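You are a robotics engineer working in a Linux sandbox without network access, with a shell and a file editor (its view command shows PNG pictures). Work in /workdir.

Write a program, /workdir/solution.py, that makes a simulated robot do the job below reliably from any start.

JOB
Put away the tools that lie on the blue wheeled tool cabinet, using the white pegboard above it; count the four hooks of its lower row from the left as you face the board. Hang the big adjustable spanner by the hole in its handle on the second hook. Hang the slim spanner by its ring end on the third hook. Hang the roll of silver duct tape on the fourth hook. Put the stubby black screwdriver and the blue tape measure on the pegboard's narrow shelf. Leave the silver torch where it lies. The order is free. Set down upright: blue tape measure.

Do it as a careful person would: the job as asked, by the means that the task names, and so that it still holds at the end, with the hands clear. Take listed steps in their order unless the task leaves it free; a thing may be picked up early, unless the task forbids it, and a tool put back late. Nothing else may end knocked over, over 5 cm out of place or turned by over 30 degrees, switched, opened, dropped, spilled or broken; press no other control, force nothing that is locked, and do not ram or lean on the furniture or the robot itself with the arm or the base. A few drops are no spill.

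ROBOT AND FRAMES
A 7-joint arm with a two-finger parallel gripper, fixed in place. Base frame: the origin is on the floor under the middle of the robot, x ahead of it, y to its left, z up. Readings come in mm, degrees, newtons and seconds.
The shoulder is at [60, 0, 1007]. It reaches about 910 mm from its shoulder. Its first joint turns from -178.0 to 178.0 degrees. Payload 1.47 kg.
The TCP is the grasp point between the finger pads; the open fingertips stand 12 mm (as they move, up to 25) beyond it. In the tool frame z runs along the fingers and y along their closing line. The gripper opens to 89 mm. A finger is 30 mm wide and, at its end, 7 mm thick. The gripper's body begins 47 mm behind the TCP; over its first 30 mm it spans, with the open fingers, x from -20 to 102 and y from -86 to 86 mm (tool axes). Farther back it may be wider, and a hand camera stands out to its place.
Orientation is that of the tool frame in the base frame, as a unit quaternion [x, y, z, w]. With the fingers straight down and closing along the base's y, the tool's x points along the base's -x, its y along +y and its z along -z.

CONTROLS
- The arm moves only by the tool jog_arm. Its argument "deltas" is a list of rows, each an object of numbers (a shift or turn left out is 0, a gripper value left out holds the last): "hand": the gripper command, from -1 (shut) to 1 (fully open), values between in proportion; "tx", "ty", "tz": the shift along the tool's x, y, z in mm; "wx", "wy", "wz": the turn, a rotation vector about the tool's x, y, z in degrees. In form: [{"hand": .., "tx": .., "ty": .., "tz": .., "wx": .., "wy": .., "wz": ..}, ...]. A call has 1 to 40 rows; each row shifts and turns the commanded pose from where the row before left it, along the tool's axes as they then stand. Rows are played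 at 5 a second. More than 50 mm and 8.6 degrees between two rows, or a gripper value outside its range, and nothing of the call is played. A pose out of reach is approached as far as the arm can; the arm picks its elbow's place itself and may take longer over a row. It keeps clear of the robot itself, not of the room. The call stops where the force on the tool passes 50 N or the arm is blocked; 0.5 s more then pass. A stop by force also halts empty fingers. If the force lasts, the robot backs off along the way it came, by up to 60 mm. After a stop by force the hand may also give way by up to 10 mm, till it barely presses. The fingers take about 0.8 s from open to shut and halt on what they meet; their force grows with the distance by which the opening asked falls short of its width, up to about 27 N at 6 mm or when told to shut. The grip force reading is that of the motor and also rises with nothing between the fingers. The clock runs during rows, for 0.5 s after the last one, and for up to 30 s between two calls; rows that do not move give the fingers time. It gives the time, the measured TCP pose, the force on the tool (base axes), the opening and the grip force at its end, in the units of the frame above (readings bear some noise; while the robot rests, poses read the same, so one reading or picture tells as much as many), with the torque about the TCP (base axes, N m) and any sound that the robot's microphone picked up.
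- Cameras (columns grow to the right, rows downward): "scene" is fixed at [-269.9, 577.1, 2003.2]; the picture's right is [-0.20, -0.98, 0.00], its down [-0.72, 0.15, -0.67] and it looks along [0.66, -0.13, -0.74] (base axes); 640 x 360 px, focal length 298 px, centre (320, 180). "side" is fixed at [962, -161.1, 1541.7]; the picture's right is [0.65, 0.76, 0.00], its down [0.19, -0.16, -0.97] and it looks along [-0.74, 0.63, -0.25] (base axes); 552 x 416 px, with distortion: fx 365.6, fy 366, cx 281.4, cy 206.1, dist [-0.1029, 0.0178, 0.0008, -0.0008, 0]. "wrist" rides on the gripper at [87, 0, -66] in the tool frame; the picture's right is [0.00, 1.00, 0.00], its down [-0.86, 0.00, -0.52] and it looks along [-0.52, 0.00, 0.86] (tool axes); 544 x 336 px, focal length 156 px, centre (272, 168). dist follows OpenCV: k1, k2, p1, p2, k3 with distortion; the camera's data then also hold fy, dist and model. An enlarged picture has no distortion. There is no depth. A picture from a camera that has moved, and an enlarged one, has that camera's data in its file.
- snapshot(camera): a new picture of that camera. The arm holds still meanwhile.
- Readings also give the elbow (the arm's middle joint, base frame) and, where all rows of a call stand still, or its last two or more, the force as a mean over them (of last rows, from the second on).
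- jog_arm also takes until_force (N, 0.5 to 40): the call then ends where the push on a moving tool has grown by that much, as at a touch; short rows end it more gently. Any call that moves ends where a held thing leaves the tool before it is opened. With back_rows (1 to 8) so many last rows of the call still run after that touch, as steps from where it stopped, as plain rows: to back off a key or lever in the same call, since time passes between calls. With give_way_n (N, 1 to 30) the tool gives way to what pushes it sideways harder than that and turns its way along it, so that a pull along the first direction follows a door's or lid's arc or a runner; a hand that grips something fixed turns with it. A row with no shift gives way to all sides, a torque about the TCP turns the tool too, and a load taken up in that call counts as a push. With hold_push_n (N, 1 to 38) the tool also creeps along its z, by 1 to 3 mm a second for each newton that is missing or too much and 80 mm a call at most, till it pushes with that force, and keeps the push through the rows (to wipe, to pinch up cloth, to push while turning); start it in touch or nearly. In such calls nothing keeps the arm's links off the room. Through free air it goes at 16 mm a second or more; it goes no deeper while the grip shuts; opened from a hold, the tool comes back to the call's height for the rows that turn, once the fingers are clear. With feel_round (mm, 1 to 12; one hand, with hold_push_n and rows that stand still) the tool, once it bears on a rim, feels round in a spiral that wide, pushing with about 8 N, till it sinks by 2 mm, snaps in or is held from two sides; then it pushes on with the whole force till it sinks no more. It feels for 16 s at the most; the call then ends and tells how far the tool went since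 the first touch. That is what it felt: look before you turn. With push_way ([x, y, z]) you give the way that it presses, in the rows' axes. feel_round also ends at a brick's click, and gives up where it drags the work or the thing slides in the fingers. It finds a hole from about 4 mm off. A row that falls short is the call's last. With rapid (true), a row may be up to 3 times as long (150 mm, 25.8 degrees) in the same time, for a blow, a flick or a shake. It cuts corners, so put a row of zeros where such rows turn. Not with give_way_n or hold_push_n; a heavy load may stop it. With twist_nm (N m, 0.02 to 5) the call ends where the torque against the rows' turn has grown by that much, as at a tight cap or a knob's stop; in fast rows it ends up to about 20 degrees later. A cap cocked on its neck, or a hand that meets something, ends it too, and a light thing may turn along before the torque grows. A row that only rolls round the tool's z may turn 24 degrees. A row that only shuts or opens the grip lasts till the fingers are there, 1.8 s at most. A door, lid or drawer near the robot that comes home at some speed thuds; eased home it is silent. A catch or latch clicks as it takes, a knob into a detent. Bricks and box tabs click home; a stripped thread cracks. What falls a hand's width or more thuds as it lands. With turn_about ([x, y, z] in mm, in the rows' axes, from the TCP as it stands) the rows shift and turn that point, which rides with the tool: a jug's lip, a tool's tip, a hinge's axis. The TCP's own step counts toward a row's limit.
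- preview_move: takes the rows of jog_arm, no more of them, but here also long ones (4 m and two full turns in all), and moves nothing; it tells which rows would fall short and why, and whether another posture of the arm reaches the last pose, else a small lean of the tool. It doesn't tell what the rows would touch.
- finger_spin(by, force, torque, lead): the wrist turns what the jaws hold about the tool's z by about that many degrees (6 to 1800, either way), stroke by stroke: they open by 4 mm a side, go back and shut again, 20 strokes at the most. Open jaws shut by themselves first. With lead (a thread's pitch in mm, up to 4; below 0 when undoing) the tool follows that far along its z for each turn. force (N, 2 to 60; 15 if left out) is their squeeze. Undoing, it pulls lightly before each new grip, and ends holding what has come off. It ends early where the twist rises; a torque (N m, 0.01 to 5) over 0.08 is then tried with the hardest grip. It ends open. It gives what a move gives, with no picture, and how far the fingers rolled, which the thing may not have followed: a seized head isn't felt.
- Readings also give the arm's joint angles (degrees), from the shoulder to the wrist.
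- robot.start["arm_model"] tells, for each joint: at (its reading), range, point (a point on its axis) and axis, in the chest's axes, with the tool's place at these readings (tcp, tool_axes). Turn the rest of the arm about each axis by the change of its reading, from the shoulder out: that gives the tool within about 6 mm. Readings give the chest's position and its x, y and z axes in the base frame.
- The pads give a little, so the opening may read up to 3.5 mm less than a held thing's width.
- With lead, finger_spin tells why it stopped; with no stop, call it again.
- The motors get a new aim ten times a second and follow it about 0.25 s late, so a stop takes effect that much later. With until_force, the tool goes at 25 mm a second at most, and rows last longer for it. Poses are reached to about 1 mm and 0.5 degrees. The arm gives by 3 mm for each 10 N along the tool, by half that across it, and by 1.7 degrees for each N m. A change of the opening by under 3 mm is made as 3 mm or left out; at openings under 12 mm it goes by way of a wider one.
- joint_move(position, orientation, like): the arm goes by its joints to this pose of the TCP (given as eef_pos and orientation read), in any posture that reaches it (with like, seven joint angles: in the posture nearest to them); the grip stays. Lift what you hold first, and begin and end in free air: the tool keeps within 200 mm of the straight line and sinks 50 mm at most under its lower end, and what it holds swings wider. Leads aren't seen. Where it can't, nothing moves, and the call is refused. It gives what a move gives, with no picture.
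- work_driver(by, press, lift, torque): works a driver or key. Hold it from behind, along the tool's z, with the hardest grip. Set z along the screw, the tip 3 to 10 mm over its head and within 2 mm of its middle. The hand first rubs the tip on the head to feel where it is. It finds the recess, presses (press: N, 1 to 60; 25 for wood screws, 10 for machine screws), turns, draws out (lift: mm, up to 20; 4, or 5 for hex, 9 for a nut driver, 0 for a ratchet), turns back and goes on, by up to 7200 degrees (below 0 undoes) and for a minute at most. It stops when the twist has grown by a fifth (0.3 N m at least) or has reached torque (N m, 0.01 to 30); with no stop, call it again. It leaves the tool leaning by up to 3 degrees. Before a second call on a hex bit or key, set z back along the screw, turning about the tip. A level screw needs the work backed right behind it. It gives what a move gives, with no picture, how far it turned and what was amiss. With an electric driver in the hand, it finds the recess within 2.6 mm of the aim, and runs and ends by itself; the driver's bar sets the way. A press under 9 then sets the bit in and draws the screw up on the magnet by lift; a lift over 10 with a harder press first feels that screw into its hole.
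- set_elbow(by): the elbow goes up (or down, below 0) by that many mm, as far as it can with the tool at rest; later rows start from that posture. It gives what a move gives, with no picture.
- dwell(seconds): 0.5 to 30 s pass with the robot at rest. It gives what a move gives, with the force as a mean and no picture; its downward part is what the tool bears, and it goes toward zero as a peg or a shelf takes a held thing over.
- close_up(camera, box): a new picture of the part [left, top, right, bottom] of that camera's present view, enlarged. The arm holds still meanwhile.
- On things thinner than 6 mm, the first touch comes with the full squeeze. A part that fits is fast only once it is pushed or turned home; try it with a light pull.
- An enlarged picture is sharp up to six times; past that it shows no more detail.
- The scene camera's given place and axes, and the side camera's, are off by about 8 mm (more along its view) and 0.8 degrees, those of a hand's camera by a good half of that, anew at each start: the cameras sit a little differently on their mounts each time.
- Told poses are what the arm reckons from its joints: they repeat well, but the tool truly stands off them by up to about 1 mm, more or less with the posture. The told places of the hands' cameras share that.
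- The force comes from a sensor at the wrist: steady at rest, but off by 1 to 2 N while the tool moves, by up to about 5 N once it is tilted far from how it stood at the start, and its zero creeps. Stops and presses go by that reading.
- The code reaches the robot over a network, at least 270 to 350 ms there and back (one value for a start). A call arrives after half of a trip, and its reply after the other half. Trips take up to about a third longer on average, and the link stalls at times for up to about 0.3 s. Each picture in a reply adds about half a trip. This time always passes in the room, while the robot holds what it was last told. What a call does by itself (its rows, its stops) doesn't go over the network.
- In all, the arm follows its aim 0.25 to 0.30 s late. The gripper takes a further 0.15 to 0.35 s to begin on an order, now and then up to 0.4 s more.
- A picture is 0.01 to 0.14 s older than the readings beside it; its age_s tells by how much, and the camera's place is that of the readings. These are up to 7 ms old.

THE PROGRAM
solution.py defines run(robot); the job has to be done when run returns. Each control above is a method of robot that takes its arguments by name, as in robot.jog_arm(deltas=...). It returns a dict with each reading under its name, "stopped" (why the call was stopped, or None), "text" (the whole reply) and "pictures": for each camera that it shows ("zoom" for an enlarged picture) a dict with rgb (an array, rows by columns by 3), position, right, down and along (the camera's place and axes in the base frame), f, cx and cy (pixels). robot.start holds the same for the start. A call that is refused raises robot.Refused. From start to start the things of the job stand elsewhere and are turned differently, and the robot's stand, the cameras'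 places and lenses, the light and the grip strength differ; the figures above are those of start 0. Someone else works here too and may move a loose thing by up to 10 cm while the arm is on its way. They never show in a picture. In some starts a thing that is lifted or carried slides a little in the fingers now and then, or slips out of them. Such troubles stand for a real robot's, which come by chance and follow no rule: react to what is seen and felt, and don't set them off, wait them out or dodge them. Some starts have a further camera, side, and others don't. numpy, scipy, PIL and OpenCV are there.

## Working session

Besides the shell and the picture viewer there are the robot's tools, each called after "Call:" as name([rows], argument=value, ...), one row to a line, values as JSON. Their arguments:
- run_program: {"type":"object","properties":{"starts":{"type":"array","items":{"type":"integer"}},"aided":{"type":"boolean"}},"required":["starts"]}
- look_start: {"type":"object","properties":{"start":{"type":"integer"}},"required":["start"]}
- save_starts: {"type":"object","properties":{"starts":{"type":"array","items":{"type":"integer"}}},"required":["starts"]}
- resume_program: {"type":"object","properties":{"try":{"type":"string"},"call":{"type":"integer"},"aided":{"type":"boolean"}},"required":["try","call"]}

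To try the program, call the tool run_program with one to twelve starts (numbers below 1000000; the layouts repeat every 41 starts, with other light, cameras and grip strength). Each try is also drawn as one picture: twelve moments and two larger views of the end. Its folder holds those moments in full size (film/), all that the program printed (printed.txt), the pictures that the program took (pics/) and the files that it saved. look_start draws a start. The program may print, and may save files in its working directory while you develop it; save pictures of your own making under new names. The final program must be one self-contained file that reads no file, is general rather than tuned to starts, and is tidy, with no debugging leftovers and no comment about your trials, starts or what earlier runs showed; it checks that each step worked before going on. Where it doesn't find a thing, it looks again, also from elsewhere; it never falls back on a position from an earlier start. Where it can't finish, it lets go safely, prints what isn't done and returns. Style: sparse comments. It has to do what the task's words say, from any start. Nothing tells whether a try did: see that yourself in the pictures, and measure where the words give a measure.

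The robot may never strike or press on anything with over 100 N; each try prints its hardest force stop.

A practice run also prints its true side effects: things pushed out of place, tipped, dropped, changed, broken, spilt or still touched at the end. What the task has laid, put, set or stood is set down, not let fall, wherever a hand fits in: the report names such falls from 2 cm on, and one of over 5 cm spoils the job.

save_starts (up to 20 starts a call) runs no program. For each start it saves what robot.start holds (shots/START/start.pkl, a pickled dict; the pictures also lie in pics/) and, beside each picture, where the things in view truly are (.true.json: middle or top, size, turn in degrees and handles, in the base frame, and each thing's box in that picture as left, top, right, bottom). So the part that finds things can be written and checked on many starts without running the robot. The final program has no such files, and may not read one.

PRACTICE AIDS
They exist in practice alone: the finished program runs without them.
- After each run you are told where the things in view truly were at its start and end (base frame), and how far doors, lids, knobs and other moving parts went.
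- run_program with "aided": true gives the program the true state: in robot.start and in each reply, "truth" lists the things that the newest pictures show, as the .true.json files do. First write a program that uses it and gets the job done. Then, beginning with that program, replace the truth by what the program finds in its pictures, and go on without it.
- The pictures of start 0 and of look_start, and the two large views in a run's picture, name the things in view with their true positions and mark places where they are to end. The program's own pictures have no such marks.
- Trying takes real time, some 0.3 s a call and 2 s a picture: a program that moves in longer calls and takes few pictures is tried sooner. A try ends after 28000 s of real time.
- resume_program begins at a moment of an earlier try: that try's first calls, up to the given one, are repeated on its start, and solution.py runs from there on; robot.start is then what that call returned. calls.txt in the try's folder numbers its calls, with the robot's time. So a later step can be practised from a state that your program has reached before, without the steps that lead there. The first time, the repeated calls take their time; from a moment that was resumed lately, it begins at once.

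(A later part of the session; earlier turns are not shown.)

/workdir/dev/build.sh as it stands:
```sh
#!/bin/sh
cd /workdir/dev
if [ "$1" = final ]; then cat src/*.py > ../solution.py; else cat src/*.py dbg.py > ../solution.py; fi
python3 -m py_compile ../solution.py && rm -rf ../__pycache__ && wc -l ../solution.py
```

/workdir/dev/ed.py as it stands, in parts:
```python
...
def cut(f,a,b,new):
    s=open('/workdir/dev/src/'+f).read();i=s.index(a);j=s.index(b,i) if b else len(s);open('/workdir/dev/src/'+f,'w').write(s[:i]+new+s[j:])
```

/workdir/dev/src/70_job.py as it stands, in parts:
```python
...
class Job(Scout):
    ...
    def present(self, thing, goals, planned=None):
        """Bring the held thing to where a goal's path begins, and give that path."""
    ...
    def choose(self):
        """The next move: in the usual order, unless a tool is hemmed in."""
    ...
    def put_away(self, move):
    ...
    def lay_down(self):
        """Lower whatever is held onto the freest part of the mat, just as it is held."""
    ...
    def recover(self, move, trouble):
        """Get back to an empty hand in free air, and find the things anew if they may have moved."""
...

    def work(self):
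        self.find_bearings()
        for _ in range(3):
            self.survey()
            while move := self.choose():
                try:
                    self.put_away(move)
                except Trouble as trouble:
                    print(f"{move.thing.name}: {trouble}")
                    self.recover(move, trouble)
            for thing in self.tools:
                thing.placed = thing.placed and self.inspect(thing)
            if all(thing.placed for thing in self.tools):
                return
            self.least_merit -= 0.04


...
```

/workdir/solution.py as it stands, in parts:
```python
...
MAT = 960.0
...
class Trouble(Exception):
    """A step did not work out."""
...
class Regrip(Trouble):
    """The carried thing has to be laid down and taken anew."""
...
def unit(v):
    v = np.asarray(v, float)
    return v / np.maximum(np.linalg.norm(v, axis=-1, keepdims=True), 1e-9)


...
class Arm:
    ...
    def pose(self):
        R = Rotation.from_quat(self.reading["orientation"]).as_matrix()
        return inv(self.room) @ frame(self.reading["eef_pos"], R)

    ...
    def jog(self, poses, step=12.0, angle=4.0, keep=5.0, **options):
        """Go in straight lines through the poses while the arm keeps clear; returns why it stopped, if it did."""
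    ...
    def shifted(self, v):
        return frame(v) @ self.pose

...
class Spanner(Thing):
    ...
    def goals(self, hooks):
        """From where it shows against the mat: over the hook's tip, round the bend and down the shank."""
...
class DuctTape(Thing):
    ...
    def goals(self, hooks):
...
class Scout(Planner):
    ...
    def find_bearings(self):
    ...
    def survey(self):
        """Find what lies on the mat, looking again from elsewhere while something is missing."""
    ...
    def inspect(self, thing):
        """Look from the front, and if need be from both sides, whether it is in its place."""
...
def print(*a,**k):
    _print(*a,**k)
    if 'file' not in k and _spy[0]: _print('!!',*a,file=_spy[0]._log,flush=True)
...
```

Call:
run_program(starts=[169,164,165,167,170,180,183,184,186,189,191,192], aided=true)

```text
start 169: the program ran to its end; ended at 483 s after 195 calls; force stops 0; side effects: none; picture: runs/030_start169/film.png
truly, at the start (base frame, mm): stubby screwdriver middle [100.0, -526.0, 976.0], turned 139.0 degrees; pegboard shelf top [479.0, -549.0, 1228.0], turned -135.0 degrees; tape measure middle [695.0, -353.0, 993.0], turned 48.0 degrees; adjustable spanner middle [296.0, -412.0, 968.0], turned 135.0 degrees; bottom second pegboard hook top [559.0, -468.0, 1423.0], turned -135.0 degrees; spanner middle [380.0, -350.0, 964.0], turned -24.0 degrees; bottom third pegboard hook top [397.0, -629.0, 1423.0], turned -135.0 degrees; duct tape middle [524.0, -226.0, 984.0], turned -5.0 degrees; bottom right pegboard hook top [213.0, -804.0, 1423.0], turned -135.0 degrees
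truly, at the end (base frame, mm): stubby screwdriver middle [622.0, -404.0, 1244.0], turned -165.0 degrees; pegboard shelf top [479.0, -549.0, 1228.0], turned -135.0 degrees; tape measure middle [480.0, -551.0, 1261.0], turned 135.0 degrees; adjustable spanner middle [532.0, -440.0, 1329.0], turned 135.0 degrees; bottom second pegboard hook top [559.0, -468.0, 1423.0], turned -135.0 degrees; spanner middle [392.0, -625.0, 1341.0], turned 146.0 degrees; bottom third pegboard hook top [397.0, -629.0, 1423.0], turned -135.0 degrees; duct tape middle [214.0, -804.0, 1387.0], turned -126.0 degrees; bottom right pegboard hook top [213.0, -804.0, 1423.0], turned -135.0 degrees; wire brush middle [361.0, -701.0, 1497.0], turned -45.0 degrees; torch middle [274.0, -673.0, 982.0], turned -45.0 degrees; masking tape middle [487.0, -576.0, 1589.0], turned 34.0 degrees
truly, parts that move: top tool cabinet drawer slides from 0 (shut) to 375 (open) mm: 0 at the start, 0 to 0 on the way, 0 at the end; second tool cabinet drawer slides from 0 (shut) to 375 (open) mm: 0 at the start, 0 to 0 on the way, 0 at the end
All five tools are put away.

start 164: the program ran to its end; ended at 498 s after 188 calls; force stops 0; side effects: none; picture: runs/030_start164/film.png
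truly, at the start (base frame, mm): stubby screwdriver middle [371.0, 304.0, 976.0], turned -66.0 degrees; pegboard shelf top [443.0, 655.0, 1228.0], turned -45.0 degrees; tape measure middle [446.0, 604.0, 993.0], turned -128.0 degrees; adjustable spanner middle [313.0, 465.0, 968.0], turned -135.0 degrees; bottom second pegboard hook top [362.0, 735.0, 1423.0], turned -45.0 degrees; spanner middle [227.0, 557.0, 964.0], turned 91.0 degrees; bottom third pegboard hook top [523.0, 574.0, 1423.0], turned -45.0 degrees; duct tape middle [73.0, 610.0, 984.0], turned 47.0 degrees; bottom right pegboard hook top [698.0, 389.0, 1423.0], turned -45.0 degrees
truly, at the end (base frame, mm): stubby screwdriver middle [443.0, 655.0, 1244.0], turned -99.0 degrees; pegboard shelf top [443.0, 655.0, 1228.0], turned -45.0 degrees; tape measure middle [589.0, 511.0, 1261.0], turned -135.0 degrees; adjustable spanner middle [336.0, 710.0, 1330.0], turned -138.0 degrees; bottom second pegboard hook top [362.0, 735.0, 1423.0], turned -45.0 degrees; spanner middle [518.0, 567.0, 1341.0], turned -119.0 degrees; bottom third pegboard hook top [523.0, 574.0, 1423.0], turned -45.0 degrees; duct tape middle [698.0, 389.0, 1388.0], turned -43.0 degrees; bottom right pegboard hook top [698.0, 389.0, 1423.0], turned -45.0 degrees; wire brush middle [595.0, 538.0, 1497.0], turned 45.0 degrees; masking tape middle [470.0, 664.0, 1589.0], turned 124.0 degrees; torch middle [574.0, 444.0, 982.0], turned 45.0 degrees; top tool cabinet drawer middle [261.0, 473.0, 872.0], slid to 0.0 (shut 0.0, open 375.0)
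truly, parts that move: top tool cabinet drawer slides from 0 (shut) to 375 (open) mm: 0 at the start, 0 to 0 on the way, 0 at the end; second tool cabinet drawer slides from 0 (shut) to 375 (open) mm: 0 at the start, 0 to 0 on the way, 0 at the end; third tool cabinet drawer slides from 0 (shut) to 375 (open) mm: 0 at the start, 0 to 0 on the way, 0 at the end; fourth tool cabinet drawer slides from 0 (shut) to 375 (open) mm: 0 at the start, 0 to 0 on the way, 0 at the end
All five tools are put away.

start 165: the program ran to its end; ended at 534 s after 210 calls; force stops 0; side effects: none; picture: runs/030_start165/film.png
truly, at the start (base frame, mm): stubby screwdriver middle [557.0, 547.0, 976.0], turned -140.0 degrees; pegboard shelf top [479.0, 691.0, 1228.0], turned -45.0 degrees; tape measure middle [497.0, 682.0, 993.0], turned -17.0 degrees; adjustable spanner middle [354.0, 494.0, 968.0], turned -135.0 degrees; bottom second pegboard hook top [397.0, 771.0, 1423.0], turned -45.0 degrees; spanner middle [232.0, 556.0, 964.0], turned 85.0 degrees; bottom third pegboard hook top [559.0, 609.0, 1423.0], turned -45.0 degrees; duct tape middle [118.0, 711.0, 984.0], turned 132.0 degrees; bottom right pegboard hook top [734.0, 425.0, 1423.0], turned -45.0 degrees
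truly, at the end (base frame, mm): stubby screwdriver middle [502.0, 666.0, 1244.0], turned -98.0 degrees; pegboard shelf top [479.0, 691.0, 1228.0], turned -45.0 degrees; tape measure middle [623.0, 548.0, 1261.0], turned -135.0 degrees; adjustable spanner middle [370.0, 746.0, 1330.0], turned -137.0 degrees; bottom second pegboard hook top [397.0, 771.0, 1423.0], turned -45.0 degrees; spanner middle [554.0, 604.0, 1341.0], turned -135.0 degrees; bottom third pegboard hook top [559.0, 609.0, 1423.0], turned -45.0 degrees; duct tape middle [734.0, 424.0, 1387.0], turned -32.0 degrees; bottom right pegboard hook top [734.0, 425.0, 1423.0], turned -45.0 degrees; wire brush middle [630.0, 573.0, 1497.0], turned 45.0 degrees; masking tape middle [505.0, 699.0, 1589.0], turned 124.0 degrees; torch middle [616.0, 473.0, 982.0], turned 45.0 degrees; top tool cabinet drawer middle [296.0, 509.0, 872.0], slid to 0.0 (shut 0.0, open 375.0)
truly, parts that move: top tool cabinet drawer slides from 0 (shut) to 375 (open) mm: 0 at the start, 0 to 0 on the way, 0 at the end; second tool cabinet drawer slides from 0 (shut) to 375 (open) mm: 0 at the start, 0 to 0 on the way, 0 at the end; third tool cabinet drawer slides from 0 (shut) to 375 (open) mm: 0 at the start, 0 to 0 on the way, 0 at the end; fourth tool cabinet drawer slides from 0 (shut) to 375 (open) mm: 0 at the start, 0 to 0 on the way, 0 at the end
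slim spanner: the hand met something on its way down
All five tools are put away.

start 167: the program ran to its end; ended at 555 s after 230 calls; force stops 0; side effects: none; picture: runs/030_start167/film.png
truly, at the start (base frame, mm): stubby screwdriver middle [126.0, -465.0, 976.0], turned 140.0 degrees; pegboard shelf top [479.0, -549.0, 1228.0], turned -135.0 degrees; tape measure middle [439.0, -612.0, 993.0], turned 29.0 degrees; adjustable spanner middle [266.0, -387.0, 968.0], turned -36.0 degrees; bottom second pegboard hook top [559.0, -468.0, 1423.0], turned -135.0 degrees; spanner middle [355.0, -304.0, 964.0], turned 159.0 degrees; bottom third pegboard hook top [397.0, -629.0, 1423.0], turned -135.0 degrees; duct tape middle [657.0, -341.0, 984.0], turned -141.0 degrees; bottom right pegboard hook top [213.0, -804.0, 1423.0], turned -135.0 degrees
truly, at the end (base frame, mm): stubby screwdriver middle [623.0, -404.0, 1244.0], turned -167.0 degrees; pegboard shelf top [479.0, -549.0, 1228.0], turned -135.0 degrees; tape measure middle [505.0, -525.0, 1261.0], turned 135.0 degrees; adjustable spanner middle [533.0, -441.0, 1330.0], turned 133.0 degrees; bottom second pegboard hook top [559.0, -468.0, 1423.0], turned -135.0 degrees; spanner middle [391.0, -624.0, 1341.0], turned 151.0 degrees; bottom third pegboard hook top [397.0, -629.0, 1423.0], turned -135.0 degrees; duct tape middle [212.0, -802.0, 1387.0], turned -138.0 degrees; bottom right pegboard hook top [213.0, -804.0, 1423.0], turned -135.0 degrees; wire brush middle [361.0, -701.0, 1497.0], turned -45.0 degrees; masking tape middle [487.0, -576.0, 1589.0], turned 34.0 degrees; torch middle [263.0, -716.0, 982.0], turned -45.0 degrees
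truly, parts that move: top tool cabinet drawer slides from 0 (shut) to 375 (open) mm: 0 at the start, 0 to 0 on the way, 0 at the end; second tool cabinet drawer slides from 0 (shut) to 375 (open) mm: 0 at the start, 0 to 0 on the way, 0 at the end; third tool cabinet drawer slides from 0 (shut) to 375 (open) mm: 0 at the start, 0 to 0 on the way, 0 at the end; fourth tool cabinet drawer slides from 0 (shut) to 375 (open) mm: 0 at the start, 0 to 0 on the way, 0 at the end
slim spanner: it slipped out of the fingers
slim spanner: it slipped out of the fingers
slim spanner: it slipped out of the fingers
All five tools are put away.

start 170: the program ran to its end; ended at 595 s after 237 calls; force stops 0; side effects: none; picture: runs/030_start170/film.png
truly, at the start (base frame, mm): stubby screwdriver middle [672.0, -81.0, 976.0], turned 78.0 degrees; pegboard shelf top [827.0, 50.0, 1228.0], turned -90.0 degrees; tape measure middle [716.0, 244.0, 993.0], turned 93.0 degrees; adjustable spanner middle [600.0, 23.0, 968.0], turned 180.0 degrees; bottom second pegboard hook top [826.0, 164.0, 1423.0], turned -90.0 degrees; spanner middle [551.0, 143.0, 964.0], turned 17.0 degrees; bottom third pegboard hook top [826.0, -64.0, 1423.0], turned -90.0 degrees; duct tape middle [515.0, 285.0, 984.0], turned 172.0 degrees; bottom right pegboard hook top [819.0, -318.0, 1423.0], turned -90.0 degrees; top tool cabinet drawer middle [569.0, 50.0, 872.0], slid to 0.0 (shut 0.0, open 375.0)
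truly, at the end (base frame, mm): stubby screwdriver middle [833.0, 53.0, 1244.0], turned 40.0 degrees; pegboard shelf top [827.0, 50.0, 1228.0], turned -90.0 degrees; tape measure middle [829.0, 254.0, 1261.0], turned 30.0 degrees; adjustable spanner middle [790.0, 166.0, 1330.0], turned 179.0 degrees; bottom second pegboard hook top [826.0, 164.0, 1423.0], turned -90.0 degrees; spanner middle [820.0, -65.0, 1341.0], turned -174.0 degrees; bottom third pegboard hook top [826.0, -64.0, 1423.0], turned -90.0 degrees; duct tape middle [819.0, -319.0, 1387.0], turned 89.0 degrees; bottom right pegboard hook top [819.0, -318.0, 1423.0], turned -90.0 degrees; wire brush middle [851.0, -140.0, 1497.0], turned 0.0 degrees; masking tape middle [852.0, 37.0, 1589.0], turned 79.0 degrees; torch middle [770.0, -177.0, 982.0], turned 0.0 degrees
truly, parts that move: top tool cabinet drawer slides from 0 (shut) to 375 (open) mm: 0 at the start, 0 to 0 on the way, 0 at the end; second tool cabinet drawer slides from 0 (shut) to 375 (open) mm: 0 at the start, 0 to 0 on the way, 0 at the end; third tool cabinet drawer slides from 0 (shut) to 375 (open) mm: 0 at the start, 0 to 0 on the way, 0 at the end; fourth tool cabinet drawer slides from 0 (shut) to 375 (open) mm: 0 at the start, 0 to 0 on the way, 0 at the end
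screwdriver: it is not between the fingers
screwdriver: it is not where it was seen
All five tools are put away.

start 180: the program ran to its end; ended at 421 s after 168 calls; force stops 0; side effects: none; picture: runs/030_start180/film.png
truly, at the start (base frame, mm): stubby screwdriver middle [308.0, -529.0, 976.0], turned -57.0 degrees; pegboard shelf top [549.0, -549.0, 1228.0], turned -135.0 degrees; tape measure middle [507.0, -539.0, 993.0], turned -26.0 degrees; adjustable spanner middle [373.0, -404.0, 968.0], turned 135.0 degrees; bottom second pegboard hook top [629.0, -468.0, 1423.0], turned -135.0 degrees; spanner middle [444.0, -305.0, 964.0], turned 135.0 degrees; bottom third pegboard hook top [468.0, -629.0, 1423.0], turned -135.0 degrees; duct tape middle [556.0, -231.0, 984.0], turned 59.0 degrees; bottom right pegboard hook top [283.0, -804.0, 1423.0], turned -135.0 degrees
truly, at the end (base frame, mm): stubby screwdriver middle [583.0, -519.0, 1244.0], turned -6.0 degrees; pegboard shelf top [549.0, -549.0, 1228.0], turned -135.0 degrees; tape measure middle [697.0, -408.0, 1261.0], turned -45.0 degrees; adjustable spanner middle [606.0, -441.0, 1330.0], turned 134.0 degrees; bottom second pegboard hook top [629.0, -468.0, 1423.0], turned -135.0 degrees; spanner middle [462.0, -625.0, 1341.0], turned 151.0 degrees; bottom third pegboard hook top [468.0, -629.0, 1423.0], turned -135.0 degrees; duct tape middle [282.0, -804.0, 1387.0], turned 42.0 degrees; bottom right pegboard hook top [283.0, -804.0, 1423.0], turned -135.0 degrees; wire brush middle [432.0, -701.0, 1497.0], turned -45.0 degrees; masking tape middle [558.0, -576.0, 1589.0], turned 34.0 degrees; torch middle [352.0, -666.0, 982.0], turned -45.0 degrees
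truly, parts that move: top tool cabinet drawer slides from 0 (shut) to 375 (open) mm: 0 at the start, 0 to 0 on the way, 0 at the end; second tool cabinet drawer slides from 0 (shut) to 375 (open) mm: 0 at the start, 0 to 0 on the way, 0 at the end; third tool cabinet drawer slides from 0 (shut) to 375 (open) mm: 0 at the start, 0 to 0 on the way, 0 at the end
duct tape: it is not between the fingers
All five tools are put away.

start 183: the program ran to its end; ended at 387 s after 161 calls; force stops 0; side effects: none; picture: runs/030_start183/film.png
truly, at the start (base frame, mm): stubby screwdriver middle [323.0, -395.0, 976.0], turned -108.0 degrees; pegboard shelf top [655.0, -443.0, 1228.0], turned -135.0 degrees; tape measure middle [732.0, -274.0, 993.0], turned -154.0 degrees; adjustable spanner middle [462.0, -349.0, 968.0], turned 135.0 degrees; bottom second pegboard hook top [735.0, -362.0, 1423.0], turned -135.0 degrees; spanner middle [523.0, -232.0, 964.0], turned -169.0 degrees; bottom third pegboard hook top [574.0, -523.0, 1423.0], turned -135.0 degrees; duct tape middle [688.0, -114.0, 984.0], turned -48.0 degrees; bottom right pegboard hook top [389.0, -698.0, 1423.0], turned -135.0 degrees; top tool cabinet drawer middle [473.0, -261.0, 872.0], slid to 0.0 (shut 0.0, open 375.0)
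truly, at the end (base frame, mm): stubby screwdriver middle [688.0, -420.0, 1244.0], turned -7.0 degrees; pegboard shelf top [655.0, -443.0, 1228.0], turned -135.0 degrees; tape measure middle [800.0, -298.0, 1261.0], turned 165.0 degrees; adjustable spanner middle [710.0, -335.0, 1330.0], turned 134.0 degrees; bottom second pegboard hook top [735.0, -362.0, 1423.0], turned -135.0 degrees; spanner middle [568.0, -519.0, 1341.0], turned 151.0 degrees; bottom third pegboard hook top [574.0, -523.0, 1423.0], turned -135.0 degrees; duct tape middle [390.0, -698.0, 1387.0], turned -134.0 degrees; bottom right pegboard hook top [389.0, -698.0, 1423.0], turned -135.0 degrees; wire brush middle [538.0, -595.0, 1497.0], turned -45.0 degrees; masking tape middle [664.0, -470.0, 1589.0], turned 34.0 degrees; torch middle [441.0, -611.0, 982.0], turned -45.0 degrees
truly, parts that move: top tool cabinet drawer slides from 0 (shut) to 375 (open) mm: 0 at the start, 0 to 0 on the way, 0 at the end; second tool cabinet drawer slides from 0 (shut) to 375 (open) mm: 0 at the start, 0 to 0 on the way, 0 at the end; third tool cabinet drawer slides from 0 (shut) to 375 (open) mm: 0 at the start, 0 to 0 on the way, 0 at the end
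All five tools are put away.

start 184: the program ran to its end; ended at 560 s after 219 calls; force stops 0; side effects: none; picture: runs/030_start184/film.png
truly, at the start (base frame, mm): stubby screwdriver middle [498.0, 468.0, 976.0], turned 109.0 degrees; pegboard shelf top [549.0, 549.0, 1228.0], turned -45.0 degrees; tape measure middle [205.0, 550.0, 993.0], turned 109.0 degrees; adjustable spanner middle [377.0, 344.0, 968.0], turned 31.0 degrees; bottom second pegboard hook top [468.0, 629.0, 1423.0], turned -45.0 degrees; spanner middle [307.0, 443.0, 964.0], turned -135.0 degrees; bottom third pegboard hook top [629.0, 468.0, 1423.0], turned -45.0 degrees; duct tape middle [333.0, 719.0, 984.0], turned 155.0 degrees; bottom right pegboard hook top [804.0, 283.0, 1423.0], turned -45.0 degrees
truly, at the end (base frame, mm): stubby screwdriver middle [550.0, 559.0, 1244.0], turned 86.0 degrees; pegboard shelf top [549.0, 549.0, 1228.0], turned -45.0 degrees; tape measure middle [407.0, 698.0, 1261.0], turned 75.0 degrees; adjustable spanner middle [442.0, 604.0, 1330.0], turned -136.0 degrees; bottom second pegboard hook top [468.0, 629.0, 1423.0], turned -45.0 degrees; spanner middle [625.0, 463.0, 1341.0], turned -130.0 degrees; bottom third pegboard hook top [629.0, 468.0, 1423.0], turned -45.0 degrees; duct tape middle [806.0, 286.0, 1387.0], turned 122.0 degrees; bottom right pegboard hook top [804.0, 283.0, 1423.0], turned -45.0 degrees; wire brush middle [701.0, 432.0, 1497.0], turned 45.0 degrees; masking tape middle [576.0, 558.0, 1589.0], turned 124.0 degrees; torch middle [668.0, 351.0, 982.0], turned 45.0 degrees
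truly, parts that move: top tool cabinet drawer slides from 0 (shut) to 375 (open) mm: 0 at the start, 0 to 0 on the way, 0 at the end; second tool cabinet drawer slides from 0 (shut) to 375 (open) mm: 0 at the start, 0 to 0 on the way, 0 at the end; third tool cabinet drawer slides from 0 (shut) to 375 (open) mm: 0 at the start, 0 to 0 on the way, 0 at the end; fourth tool cabinet drawer slides from 0 (shut) to 375 (open) mm: 0 at the start, 0 to 0 on the way, 0 at the end
adjustable spanner: it slipped out of the fingers
adjustable spanner: it slipped out of the fingers
duct tape: it slipped out of the fingers
All five tools are put away.

start 186: the program ran to its end; ended at 416 s after 177 calls; force stops 0; side effects: none; picture: runs/030_start186/film.png
truly, at the start (base frame, mm): stubby screwdriver middle [553.0, 222.0, 976.0], turned -43.0 degrees; pegboard shelf top [549.0, 479.0, 1228.0], turned -45.0 degrees; tape measure middle [469.0, 568.0, 993.0], turned -169.0 degrees; adjustable spanner middle [451.0, 281.0, 968.0], turned -135.0 degrees; bottom second pegboard hook top [468.0, 559.0, 1423.0], turned -45.0 degrees; spanner middle [352.0, 352.0, 964.0], turned -135.0 degrees; bottom third pegboard hook top [629.0, 397.0, 1423.0], turned -45.0 degrees; duct tape middle [257.0, 428.0, 984.0], turned 110.0 degrees; bottom right pegboard hook top [804.0, 213.0, 1423.0], turned -45.0 degrees; top tool cabinet drawer middle [367.0, 296.0, 872.0], slid to 0.0 (shut 0.0, open 375.0)
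truly, at the end (base frame, mm): stubby screwdriver middle [581.0, 452.0, 1244.0], turned 8.0 degrees; pegboard shelf top [549.0, 479.0, 1228.0], turned -45.0 degrees; tape measure middle [405.0, 626.0, 1261.0], turned -135.0 degrees; adjustable spanner middle [440.0, 533.0, 1330.0], turned -135.0 degrees; bottom second pegboard hook top [468.0, 559.0, 1423.0], turned -45.0 degrees; spanner middle [625.0, 392.0, 1341.0], turned -123.0 degrees; bottom third pegboard hook top [629.0, 397.0, 1423.0], turned -45.0 degrees; duct tape middle [804.0, 213.0, 1387.0], turned -44.0 degrees; bottom right pegboard hook top [804.0, 213.0, 1423.0], turned -45.0 degrees; wire brush middle [701.0, 361.0, 1497.0], turned 45.0 degrees; masking tape middle [576.0, 487.0, 1589.0], turned 124.0 degrees; torch middle [713.0, 260.0, 982.0], turned 45.0 degrees
truly, parts that move: top tool cabinet drawer slides from 0 (shut) to 375 (open) mm: 0 at the start, 0 to 0 on the way, 0 at the end; second tool cabinet drawer slides from 0 (shut) to 375 (open) mm: 0 at the start, 0 to 0 on the way, 0 at the end; third tool cabinet drawer slides from 0 (shut) to 375 (open) mm: 0 at the start, 0 to 0 on the way, 0 at the end; fourth tool cabinet drawer slides from 0 (shut) to 375 (open) mm: 0 at the start, 0 to 0 on the way, 0 at the end
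adjustable spanner: it slipped out of the fingers
All five tools are put away.

start 189: the program ran to its end; ended at 412 s after 174 calls; force stops 0; side effects: none; picture: runs/030_start189/film.png
truly, at the start (base frame, mm): stubby screwdriver middle [489.0, -213.0, 976.0], turned -62.0 degrees; pegboard shelf top [827.0, 50.0, 1228.0], turned -90.0 degrees; tape measure middle [813.0, 64.0, 993.0], turned 151.0 degrees; adjustable spanner middle [624.0, -20.0, 968.0], turned 180.0 degrees; bottom second pegboard hook top [826.0, 164.0, 1423.0], turned -90.0 degrees; spanner middle [553.0, 114.0, 964.0], turned 38.0 degrees; bottom third pegboard hook top [826.0, -64.0, 1423.0], turned -90.0 degrees; duct tape middle [735.0, 302.0, 984.0], turned -30.0 degrees; bottom right pegboard hook top [819.0, -318.0, 1423.0], turned -90.0 degrees; top tool cabinet drawer middle [569.0, 50.0, 872.0], slid to 0.0 (shut 0.0, open 375.0)
truly, at the end (base frame, mm): stubby screwdriver middle [834.0, 53.0, 1244.0], turned 39.0 degrees; pegboard shelf top [827.0, 50.0, 1228.0], turned -90.0 degrees; tape measure middle [828.0, 254.0, 1261.0], turned -160.0 degrees; adjustable spanner middle [788.0, 166.0, 1330.0], turned -178.0 degrees; bottom second pegboard hook top [826.0, 164.0, 1423.0], turned -90.0 degrees; spanner middle [821.0, -65.0, 1341.0], turned -169.0 degrees; bottom third pegboard hook top [826.0, -64.0, 1423.0], turned -90.0 degrees; duct tape middle [819.0, -318.0, 1388.0], turned -90.0 degrees; bottom right pegboard hook top [819.0, -318.0, 1423.0], turned -90.0 degrees; wire brush middle [851.0, -140.0, 1497.0], turned 0.0 degrees; masking tape middle [852.0, 37.0, 1589.0], turned 79.0 degrees; torch middle [794.0, -220.0, 982.0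], turned 0.0 degrees
truly, parts that move: top tool cabinet drawer slides from 0 (shut) to 375 (open) mm: 0 at the start, 0 to 0 on the way, 0 at the end; second tool cabinet drawer slides from 0 (shut) to 375 (open) mm: 0 at the start, 0 to 0 on the way, 0 at the end; third tool cabinet drawer slides from 0 (shut) to 375 (open) mm: 0 at the start, 0 to 0 on the way, 0 at the end; fourth tool cabinet drawer slides from 0 (shut) to 375 (open) mm: 0 at the start, 0 to 0 on the way, 0 at the end
All five tools are put away.

start 191: the program ran to its end; ended at 443 s after 175 calls; force stops 0; side effects: none; picture: runs/030_start191/film.png
truly, at the start (base frame, mm): stubby screwdriver middle [417.0, -32.0, 976.0], turned -66.0 degrees; pegboard shelf top [727.0, 150.0, 1228.0], turned -90.0 degrees; tape measure middle [663.0, 440.0, 993.0], turned -68.0 degrees; adjustable spanner middle [470.0, 132.0, 968.0], turned -164.0 degrees; bottom second pegboard hook top [726.0, 264.0, 1423.0], turned -90.0 degrees; spanner middle [492.0, 247.0, 964.0], turned 16.0 degrees; bottom third pegboard hook top [726.0, 36.0, 1423.0], turned -90.0 degrees; duct tape middle [402.0, 389.0, 984.0], turned -74.0 degrees; bottom right pegboard hook top [719.0, -218.0, 1423.0], turned -90.0 degrees; top tool cabinet drawer middle [454.0, 150.0, 872.0], slid to 15.4 (shut 0.0, open 375.0); torch middle [670.0, -76.0, 982.0], turned 0.0 degrees; wire brush middle [751.0, -41.0, 1497.0], turned 0.0 degrees
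truly, at the end (base frame, mm): stubby screwdriver middle [725.0, 152.0, 1244.0], turned -124.0 degrees; pegboard shelf top [727.0, 150.0, 1228.0], turned -90.0 degrees; tape measure middle [729.0, 355.0, 1261.0], turned -160.0 degrees; adjustable spanner middle [689.0, 265.0, 1330.0], turned 178.0 degrees; bottom second pegboard hook top [726.0, 264.0, 1423.0], turned -90.0 degrees; spanner middle [720.0, 35.0, 1341.0], turned -173.0 degrees; bottom third pegboard hook top [726.0, 36.0, 1423.0], turned -90.0 degrees; duct tape middle [722.0, -219.0, 1388.0], turned 118.0 degrees; bottom right pegboard hook top [719.0, -218.0, 1423.0], turned -90.0 degrees; wire brush middle [751.0, -41.0, 1497.0], turned 0.0 degrees; masking tape middle [752.0, 137.0, 1589.0], turned 79.0 degrees; torch middle [670.0, -76.0, 982.0], turned 0.0 degrees
truly, parts that move: top tool cabinet drawer slides from 0 (shut) to 375 (open) mm: 15.4 at the start, 15.4 to 15.4 on the way, 15.4 at the end; second tool cabinet drawer slides from 0 (shut) to 375 (open) mm: 0 at the start, 0 to 0 on the way, 0 at the end; third tool cabinet drawer slides from 0 (shut) to 375 (open) mm: 0 at the start, 0 to 0 on the way, 0 at the end; fourth tool cabinet drawer slides from 0 (shut) to 375 (open) mm: 0 at the start, 0 to 0 on the way, 0 at the end
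All five tools are put away.

start 192: the program ran to its end; ended at 432 s after 175 calls; force stops 0; side effects: none; picture: runs/030_start192/film.png
truly, at the start (base frame, mm): stubby screwdriver middle [315.0, 373.0, 976.0], turned -13.0 degrees; pegboard shelf top [408.0, 691.0, 1228.0], turned -45.0 degrees; tape measure middle [375.0, 656.0, 993.0], turned -154.0 degrees; adjustable spanner middle [267.0, 511.0, 968.0], turned -135.0 degrees; bottom second pegboard hook top [326.0, 771.0, 1423.0], turned -45.0 degrees; spanner middle [190.0, 609.0, 964.0], turned -171.0 degrees; bottom third pegboard hook top [488.0, 609.0, 1423.0], turned -45.0 degrees; duct tape middle [64.0, 690.0, 984.0], turned 126.0 degrees; bottom right pegboard hook top [663.0, 425.0, 1423.0], turned -45.0 degrees
truly, at the end (base frame, mm): stubby screwdriver middle [410.0, 689.0, 1244.0], turned -98.0 degrees; pegboard shelf top [408.0, 691.0, 1228.0], turned -45.0 degrees; tape measure middle [554.0, 546.0, 1261.0], turned -135.0 degrees; adjustable spanner middle [301.0, 747.0, 1330.0], turned -135.0 degrees; bottom second pegboard hook top [326.0, 771.0, 1423.0], turned -45.0 degrees; spanner middle [483.0, 603.0, 1341.0], turned -117.0 degrees; bottom third pegboard hook top [488.0, 609.0, 1423.0], turned -45.0 degrees; duct tape middle [662.0, 425.0, 1387.0], turned 123.0 degrees; bottom right pegboard hook top [663.0, 425.0, 1423.0], turned -45.0 degrees; wire brush middle [560.0, 573.0, 1497.0], turned 45.0 degrees; torch middle [528.0, 490.0, 982.0], turned 45.0 degrees; masking tape middle [434.0, 699.0, 1589.0], turned 124.0 degrees; top tool cabinet drawer middle [226.0, 509.0, 872.0], slid to 0.0 (shut 0.0, open 375.0)
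truly, parts that move: top tool cabinet drawer slides from 0 (shut) to 375 (open) mm: 0 at the start, 0 to 0 on the way, 0 at the end; second tool cabinet drawer slides from 0 (shut) to 375 (open) mm: 0 at the start, 0 to 0 on the way, 0 at the end; third tool cabinet drawer slides from 0 (shut) to 375 (open) mm: 0 at the start, 0 to 0 on the way, 0 at the end; fourth tool cabinet drawer slides from 0 (shut) to 375 (open) mm: 0 at the start, 0 to 0 on the way, 0 at the end
tape measure: it slipped out of the fingers
All five tools are put away.
```

```bash
cd /workdir/runs; grep -H -E "Stopped|Not done|Traceback" 01[5-9]*/printed.txt 0[23]*/printed.txt | cut -c1-170; echo; cat 029*/printed.txt 030*/printed.txt | sed -E 's/^[a-z ]+: //' | sort | uniq -c | sort -rn; grep -c REFUSED 029*/spy.txt 030*/spy.txt | grep -v ":0"; grep -H "REFUSED" 029*/spy.txt 030*/spy.txt | cut -c1-260 | head -5; grep -B14 "no clear way" 029_start134/spy.txt | cut -c1-60,200-330 | tail -16
```

```text
019_start16/printed.txt:Not done: screwdriver
020_start0/printed.txt:Not done: screwdriver
021_start18/printed.txt:Not done: duct tape
021_start21/printed.txt:Not done: tape measure
021_start24/printed.txt:Not done: duct tape
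021_start34/printed.txt:Not done: tape measure
023_start33/printed.txt:Not done: screwdriver, tape measure
023_start35/printed.txt:Not done: adjustable spanner
024_start3/printed.txt:Not done: screwdriver, tape measure, duct tape, adjustable spanner, slim spanner
027_start3/printed.txt:Not done: screwdriver, tape measure, duct tape, adjustable spanner, slim spanner

     26 it slipped out of the fingers
     24 All five tools are put away.
      3 it is not between the fingers
      2 the hand met something on its way down
      2 it is not where it was seen
      1 no clear way for the arm
      1 it met something on the way to its place
      1 it cannot go there as it is held
# move tape measure 302 turn grip z [0.0, -0.34, -0.94] w 71
43 set_width<approach jog_arm {'rows': 1, 'sum': {'hand': 1.
44 travel<approach jog_arm {'rows': 12, 'sum': {'tx': 80.7,  -0.3, 0.3] w 88.8 None []
45 travel<approach jog_arm {'rows': 6, 'sum': {'tx': -26.0, , -0.7] w 88.8 None []
46 close_up {'camera': 'wrist', 'box': [199, 131, 349, 224]}
# fit 37 tape measure on_mat<sight<confirm view 17 score 0.5
47 snapshot {'camera': 'wrist'}
# fit 38 duct tape on_mat<sight<confirm_neighbours view 18 s
48 feel<descend jog_arm {'until_force': 6, 'rows': 9, 'sum':[-0.1, -0.4, -0.2] w 88.8 None []
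49 close_up {'camera': 'wrist', 'box': [132, 156, 424, 336]}
# fit 39 tape measure refit<pick<put_away view 19 score 0.56
# fit 40 tape measure refit<pick<put_away view 19 score 0.56
50 set_width<pick jog_arm {'rows': 1, 'sum': {'hand': -1.0}}
51 pick<put_away jog_arm {'rows': 9, 'sum': {'tx': 7.2, 'ty'] w 72.0 None []
!! tape measure: no clear way for the arm
```

```bash
cd /workdir/dev; python3 - <<'EOF'
exec(open('ed.py').read())
cut('70_job.py','    def work(self):',None,'''    def withdraw(self):
        """Draw the hand gently toward the free air over the mat."""
        arm, self.way_out = self.arm, []
        arm.jog([arm.shifted(80 * unit((0, -300, MAT + 240) - arm.pose[:3, 3]))], until_force=10)

    def clear_mat(self):
        """Put away what is found on the mat, then check it all; returns whether the job is done."""
        self.survey()
        while move := self.choose():
            try:
                self.put_away(move)
            except Trouble as trouble:
                print(f"{move.thing.name}: {trouble}")
                self.recover(move, trouble)
        for thing in self.tools:
            thing.placed = thing.placed and self.inspect(thing)
        return all(thing.placed for thing in self.tools)

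    def work(self):
        self.find_bearings()
        for _ in range(4):
            try:
                if self.clear_mat():
                    return
                self.least_merit -= 0.03
            except (Trouble, self.arm.robot.Refused) as trouble:
                print(f"Starting over: {trouble}")
                self.lay_down()
                self.withdraw()


def run(robot):
    job = Job(robot)
    try:
        job.work()
    except Exception as error:
        print(f"Stopped: {error}")
        job.lay_down()
    left = [thing.name for thing in job.tools if not thing.placed]
    print("Not done: " + ", ".join(left) if left else "All five tools are put away.")
''')
EOF
./build.sh; cat >> ../solution.py <<'EOF'

_seen=set();_deliver=Job.deliver;_set_down=Job.set_down;_survey=Job.survey;_fail=[0]
def _d(self,thing,planned):
    if thing.name not in _seen:
        _seen.add(thing.name);self.present(thing,thing.goals(self.hooks),planned);_fail[0]=1;raise Regrip('injected')
    return _deliver(self,thing,planned)
def _s(self,thing,planned=None):
    if _fail[0]==1: _fail[0]=2 if len(_seen)==2 else 0;raise Trouble('injected in set_down')
    return _set_down(self,thing,planned)
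def _v(self):
    if _fail[0]==2: _fail[0]=0;raise Trouble('injected in survey')
    return _survey(self)
Job.deliver,Job.set_down,Job.survey=_d,_s,_v
EOF
```

```text
1971 ../solution.py
```

Call:
run_program(starts=[138,183], aided=true)

```text
start 138: the program ran to its end; ended at 798 s after 286 calls; force stops 0; side effects: none; picture: runs/031_start138/film.png
truly, at the start (base frame, mm): stubby screwdriver middle [449.0, -82.0, 976.0], turned -160.0 degrees; pegboard shelf top [777.0, 150.0, 1228.0], turned -90.0 degrees; tape measure middle [747.0, 282.0, 993.0], turned 73.0 degrees; adjustable spanner middle [550.0, 114.0, 968.0], turned 180.0 degrees; bottom second pegboard hook top [776.0, 264.0, 1423.0], turned -90.0 degrees; spanner middle [549.0, 244.0, 964.0], turned -175.0 degrees; bottom third pegboard hook top [776.0, 36.0, 1423.0], turned -90.0 degrees; duct tape middle [588.0, 387.0, 984.0], turned -87.0 degrees; bottom right pegboard hook top [769.0, -218.0, 1423.0], turned -90.0 degrees; top tool cabinet drawer middle [519.0, 150.0, 872.0], slid to 0.0 (shut 0.0, open 375.0)
truly, at the end (base frame, mm): stubby screwdriver middle [779.0, 148.0, 1244.0], turned -136.0 degrees; pegboard shelf top [777.0, 150.0, 1228.0], turned -90.0 degrees; tape measure middle [780.0, 354.0, 1261.0], turned 40.0 degrees; adjustable spanner middle [739.0, 265.0, 1330.0], turned 178.0 degrees; bottom second pegboard hook top [776.0, 264.0, 1423.0], turned -90.0 degrees; spanner middle [770.0, 36.0, 1341.0], turned -177.0 degrees; bottom third pegboard hook top [776.0, 36.0, 1423.0], turned -90.0 degrees; duct tape middle [772.0, -219.0, 1387.0], turned 102.0 degrees; bottom right pegboard hook top [769.0, -218.0, 1423.0], turned -90.0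 degrees; wire brush middle [801.0, -40.0, 1497.0], turned 0.0 degrees; masking tape middle [802.0, 137.0, 1589.0], turned 79.0 degrees; torch middle [720.0, -86.0, 982.0], turned 0.0 degrees
truly, parts that move: top tool cabinet drawer slides from 0 (shut) to 375 (open) mm: 0 at the start, 0 to 0 on the way, 0 at the end; second tool cabinet drawer slides from 0 (shut) to 375 (open) mm: 0 at the start, 0 to 0 on the way, 0 at the end; third tool cabinet drawer slides from 0 (shut) to 375 (open) mm: 0 at the start, 0 to 0 on the way, 0 at the end; fourth tool cabinet drawer slides from 0 (shut) to 375 (open) mm: 0 at the start, 0 to 0 on the way, 0 at the end
screwdriver: injected
tape measure: injected
Starting over: injected in survey
duct tape: injected
adjustable spanner: injected
slim spanner: injected
All five tools are put away.

start 183: the program ran to its end; ended at 776 s after 287 calls; force stops 0; side effects: none; picture: runs/031_start183/film.png
truly, at the start (base frame, mm): stubby screwdriver middle [323.0, -395.0, 976.0], turned -108.0 degrees; pegboard shelf top [655.0, -443.0, 1228.0], turned -135.0 degrees; tape measure middle [732.0, -274.0, 993.0], turned -154.0 degrees; adjustable spanner middle [462.0, -349.0, 968.0], turned 135.0 degrees; bottom second pegboard hook top [735.0, -362.0, 1423.0], turned -135.0 degrees; spanner middle [523.0, -232.0, 964.0], turned -169.0 degrees; bottom third pegboard hook top [574.0, -523.0, 1423.0], turned -135.0 degrees; duct tape middle [688.0, -114.0, 984.0], turned -48.0 degrees; bottom right pegboard hook top [389.0, -698.0, 1423.0], turned -135.0 degrees; top tool cabinet drawer middle [473.0, -261.0, 872.0], slid to 0.0 (shut 0.0, open 375.0)
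truly, at the end (base frame, mm): stubby screwdriver middle [662.0, -441.0, 1244.0], turned -9.0 degrees; pegboard shelf top [655.0, -443.0, 1228.0], turned -135.0 degrees; tape measure middle [800.0, -299.0, 1261.0], turned 174.0 degrees; adjustable spanner middle [711.0, -336.0, 1330.0], turned 133.0 degrees; bottom second pegboard hook top [735.0, -362.0, 1423.0], turned -135.0 degrees; spanner middle [568.0, -518.0, 1341.0], turned 143.0 degrees; bottom third pegboard hook top [574.0, -523.0, 1423.0], turned -135.0 degrees; duct tape middle [391.0, -698.0, 1387.0], turned 44.0 degrees; bottom right pegboard hook top [389.0, -698.0, 1423.0], turned -135.0 degrees; wire brush middle [538.0, -595.0, 1497.0], turned -45.0 degrees; masking tape middle [664.0, -470.0, 1589.0], turned 34.0 degrees; torch middle [441.0, -611.0, 982.0], turned -45.0 degrees
truly, parts that move: top tool cabinet drawer slides from 0 (shut) to 375 (open) mm: 0 at the start, 0 to 0 on the way, 0 at the end; second tool cabinet drawer slides from 0 (shut) to 375 (open) mm: 0 at the start, 0 to 0 on the way, 0 at the end; third tool cabinet drawer slides from 0 (shut) to 375 (open) mm: 0 at the start, 0 to 0 on the way, 0 at the end
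screwdriver: injected
tape measure: injected
Starting over: injected in survey
duct tape: injected
adjustable spanner: injected
slim spanner: injected
All five tools are put away.
```

```bash
cd /workdir/dev; cp -r src src_032; ./build.sh final; cd ..; grep -nE "truth|pickle|open\(|imread|imwrite|_spy|inject" solution.py; grep -n "#" solution.py | cut -c1-150; grep -n "print(" solution.py; awk 'length>120' solution.py | wc -l; md5sum solution.py; ls runs | sed 's/.*start//' | sort -nu | tr '\n' ' '
```

```text
1903 ../solution.py
47:# ---------------------------------------------------------------- geometry
154:# ---------------------------------------------------------------- the arm
498:# ---------------------------------------------------------------- pictures
671:# ---------------------------------------------------------------- fitting shapes to pictures
673:# An edge sample is a row: two points (the one farther out makes the outline), the edge's tangent and outward
674:# normal, a radius, the way it must face to be seen, and its kind. Four samples in a row make one stretch.
675:# By its kind the inside is darker, brighter or bluer than the outside, or black or pale against anything.
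817:# ---------------------------------------------------------------- the things
1065:# ---------------------------------------------------------------- finding things
1222:# ---------------------------------------------------------------- planning
1429:# ---------------------------------------------------------------- looking round
1564:# ---------------------------------------------------------------- the job
1798:                print(f"{thing.name}: {trouble}")
1876:                print(f"{move.thing.name}: {trouble}")
1890:                print(f"Starting over: {trouble}")
1900:        print(f"Stopped: {error}")
1903:    print("Not done: " + ", ".join(left) if left else "All five tools are put away.")
0
6ebce80565ffd7d10b0ef5c2fb3a0ea6  solution.py
0 1 2 3 4 5 6 7 8 9 10 11 12 13 14 15 16 17 18 19 20 21 22 23 24 25 26 27 28 29 30 31 32 33 34 35 36 37 38 39 125 127 128 130 131 132 134 135 136 137 138 146 164 165 167 169 170 180 183 184 186 189 191 192 
```

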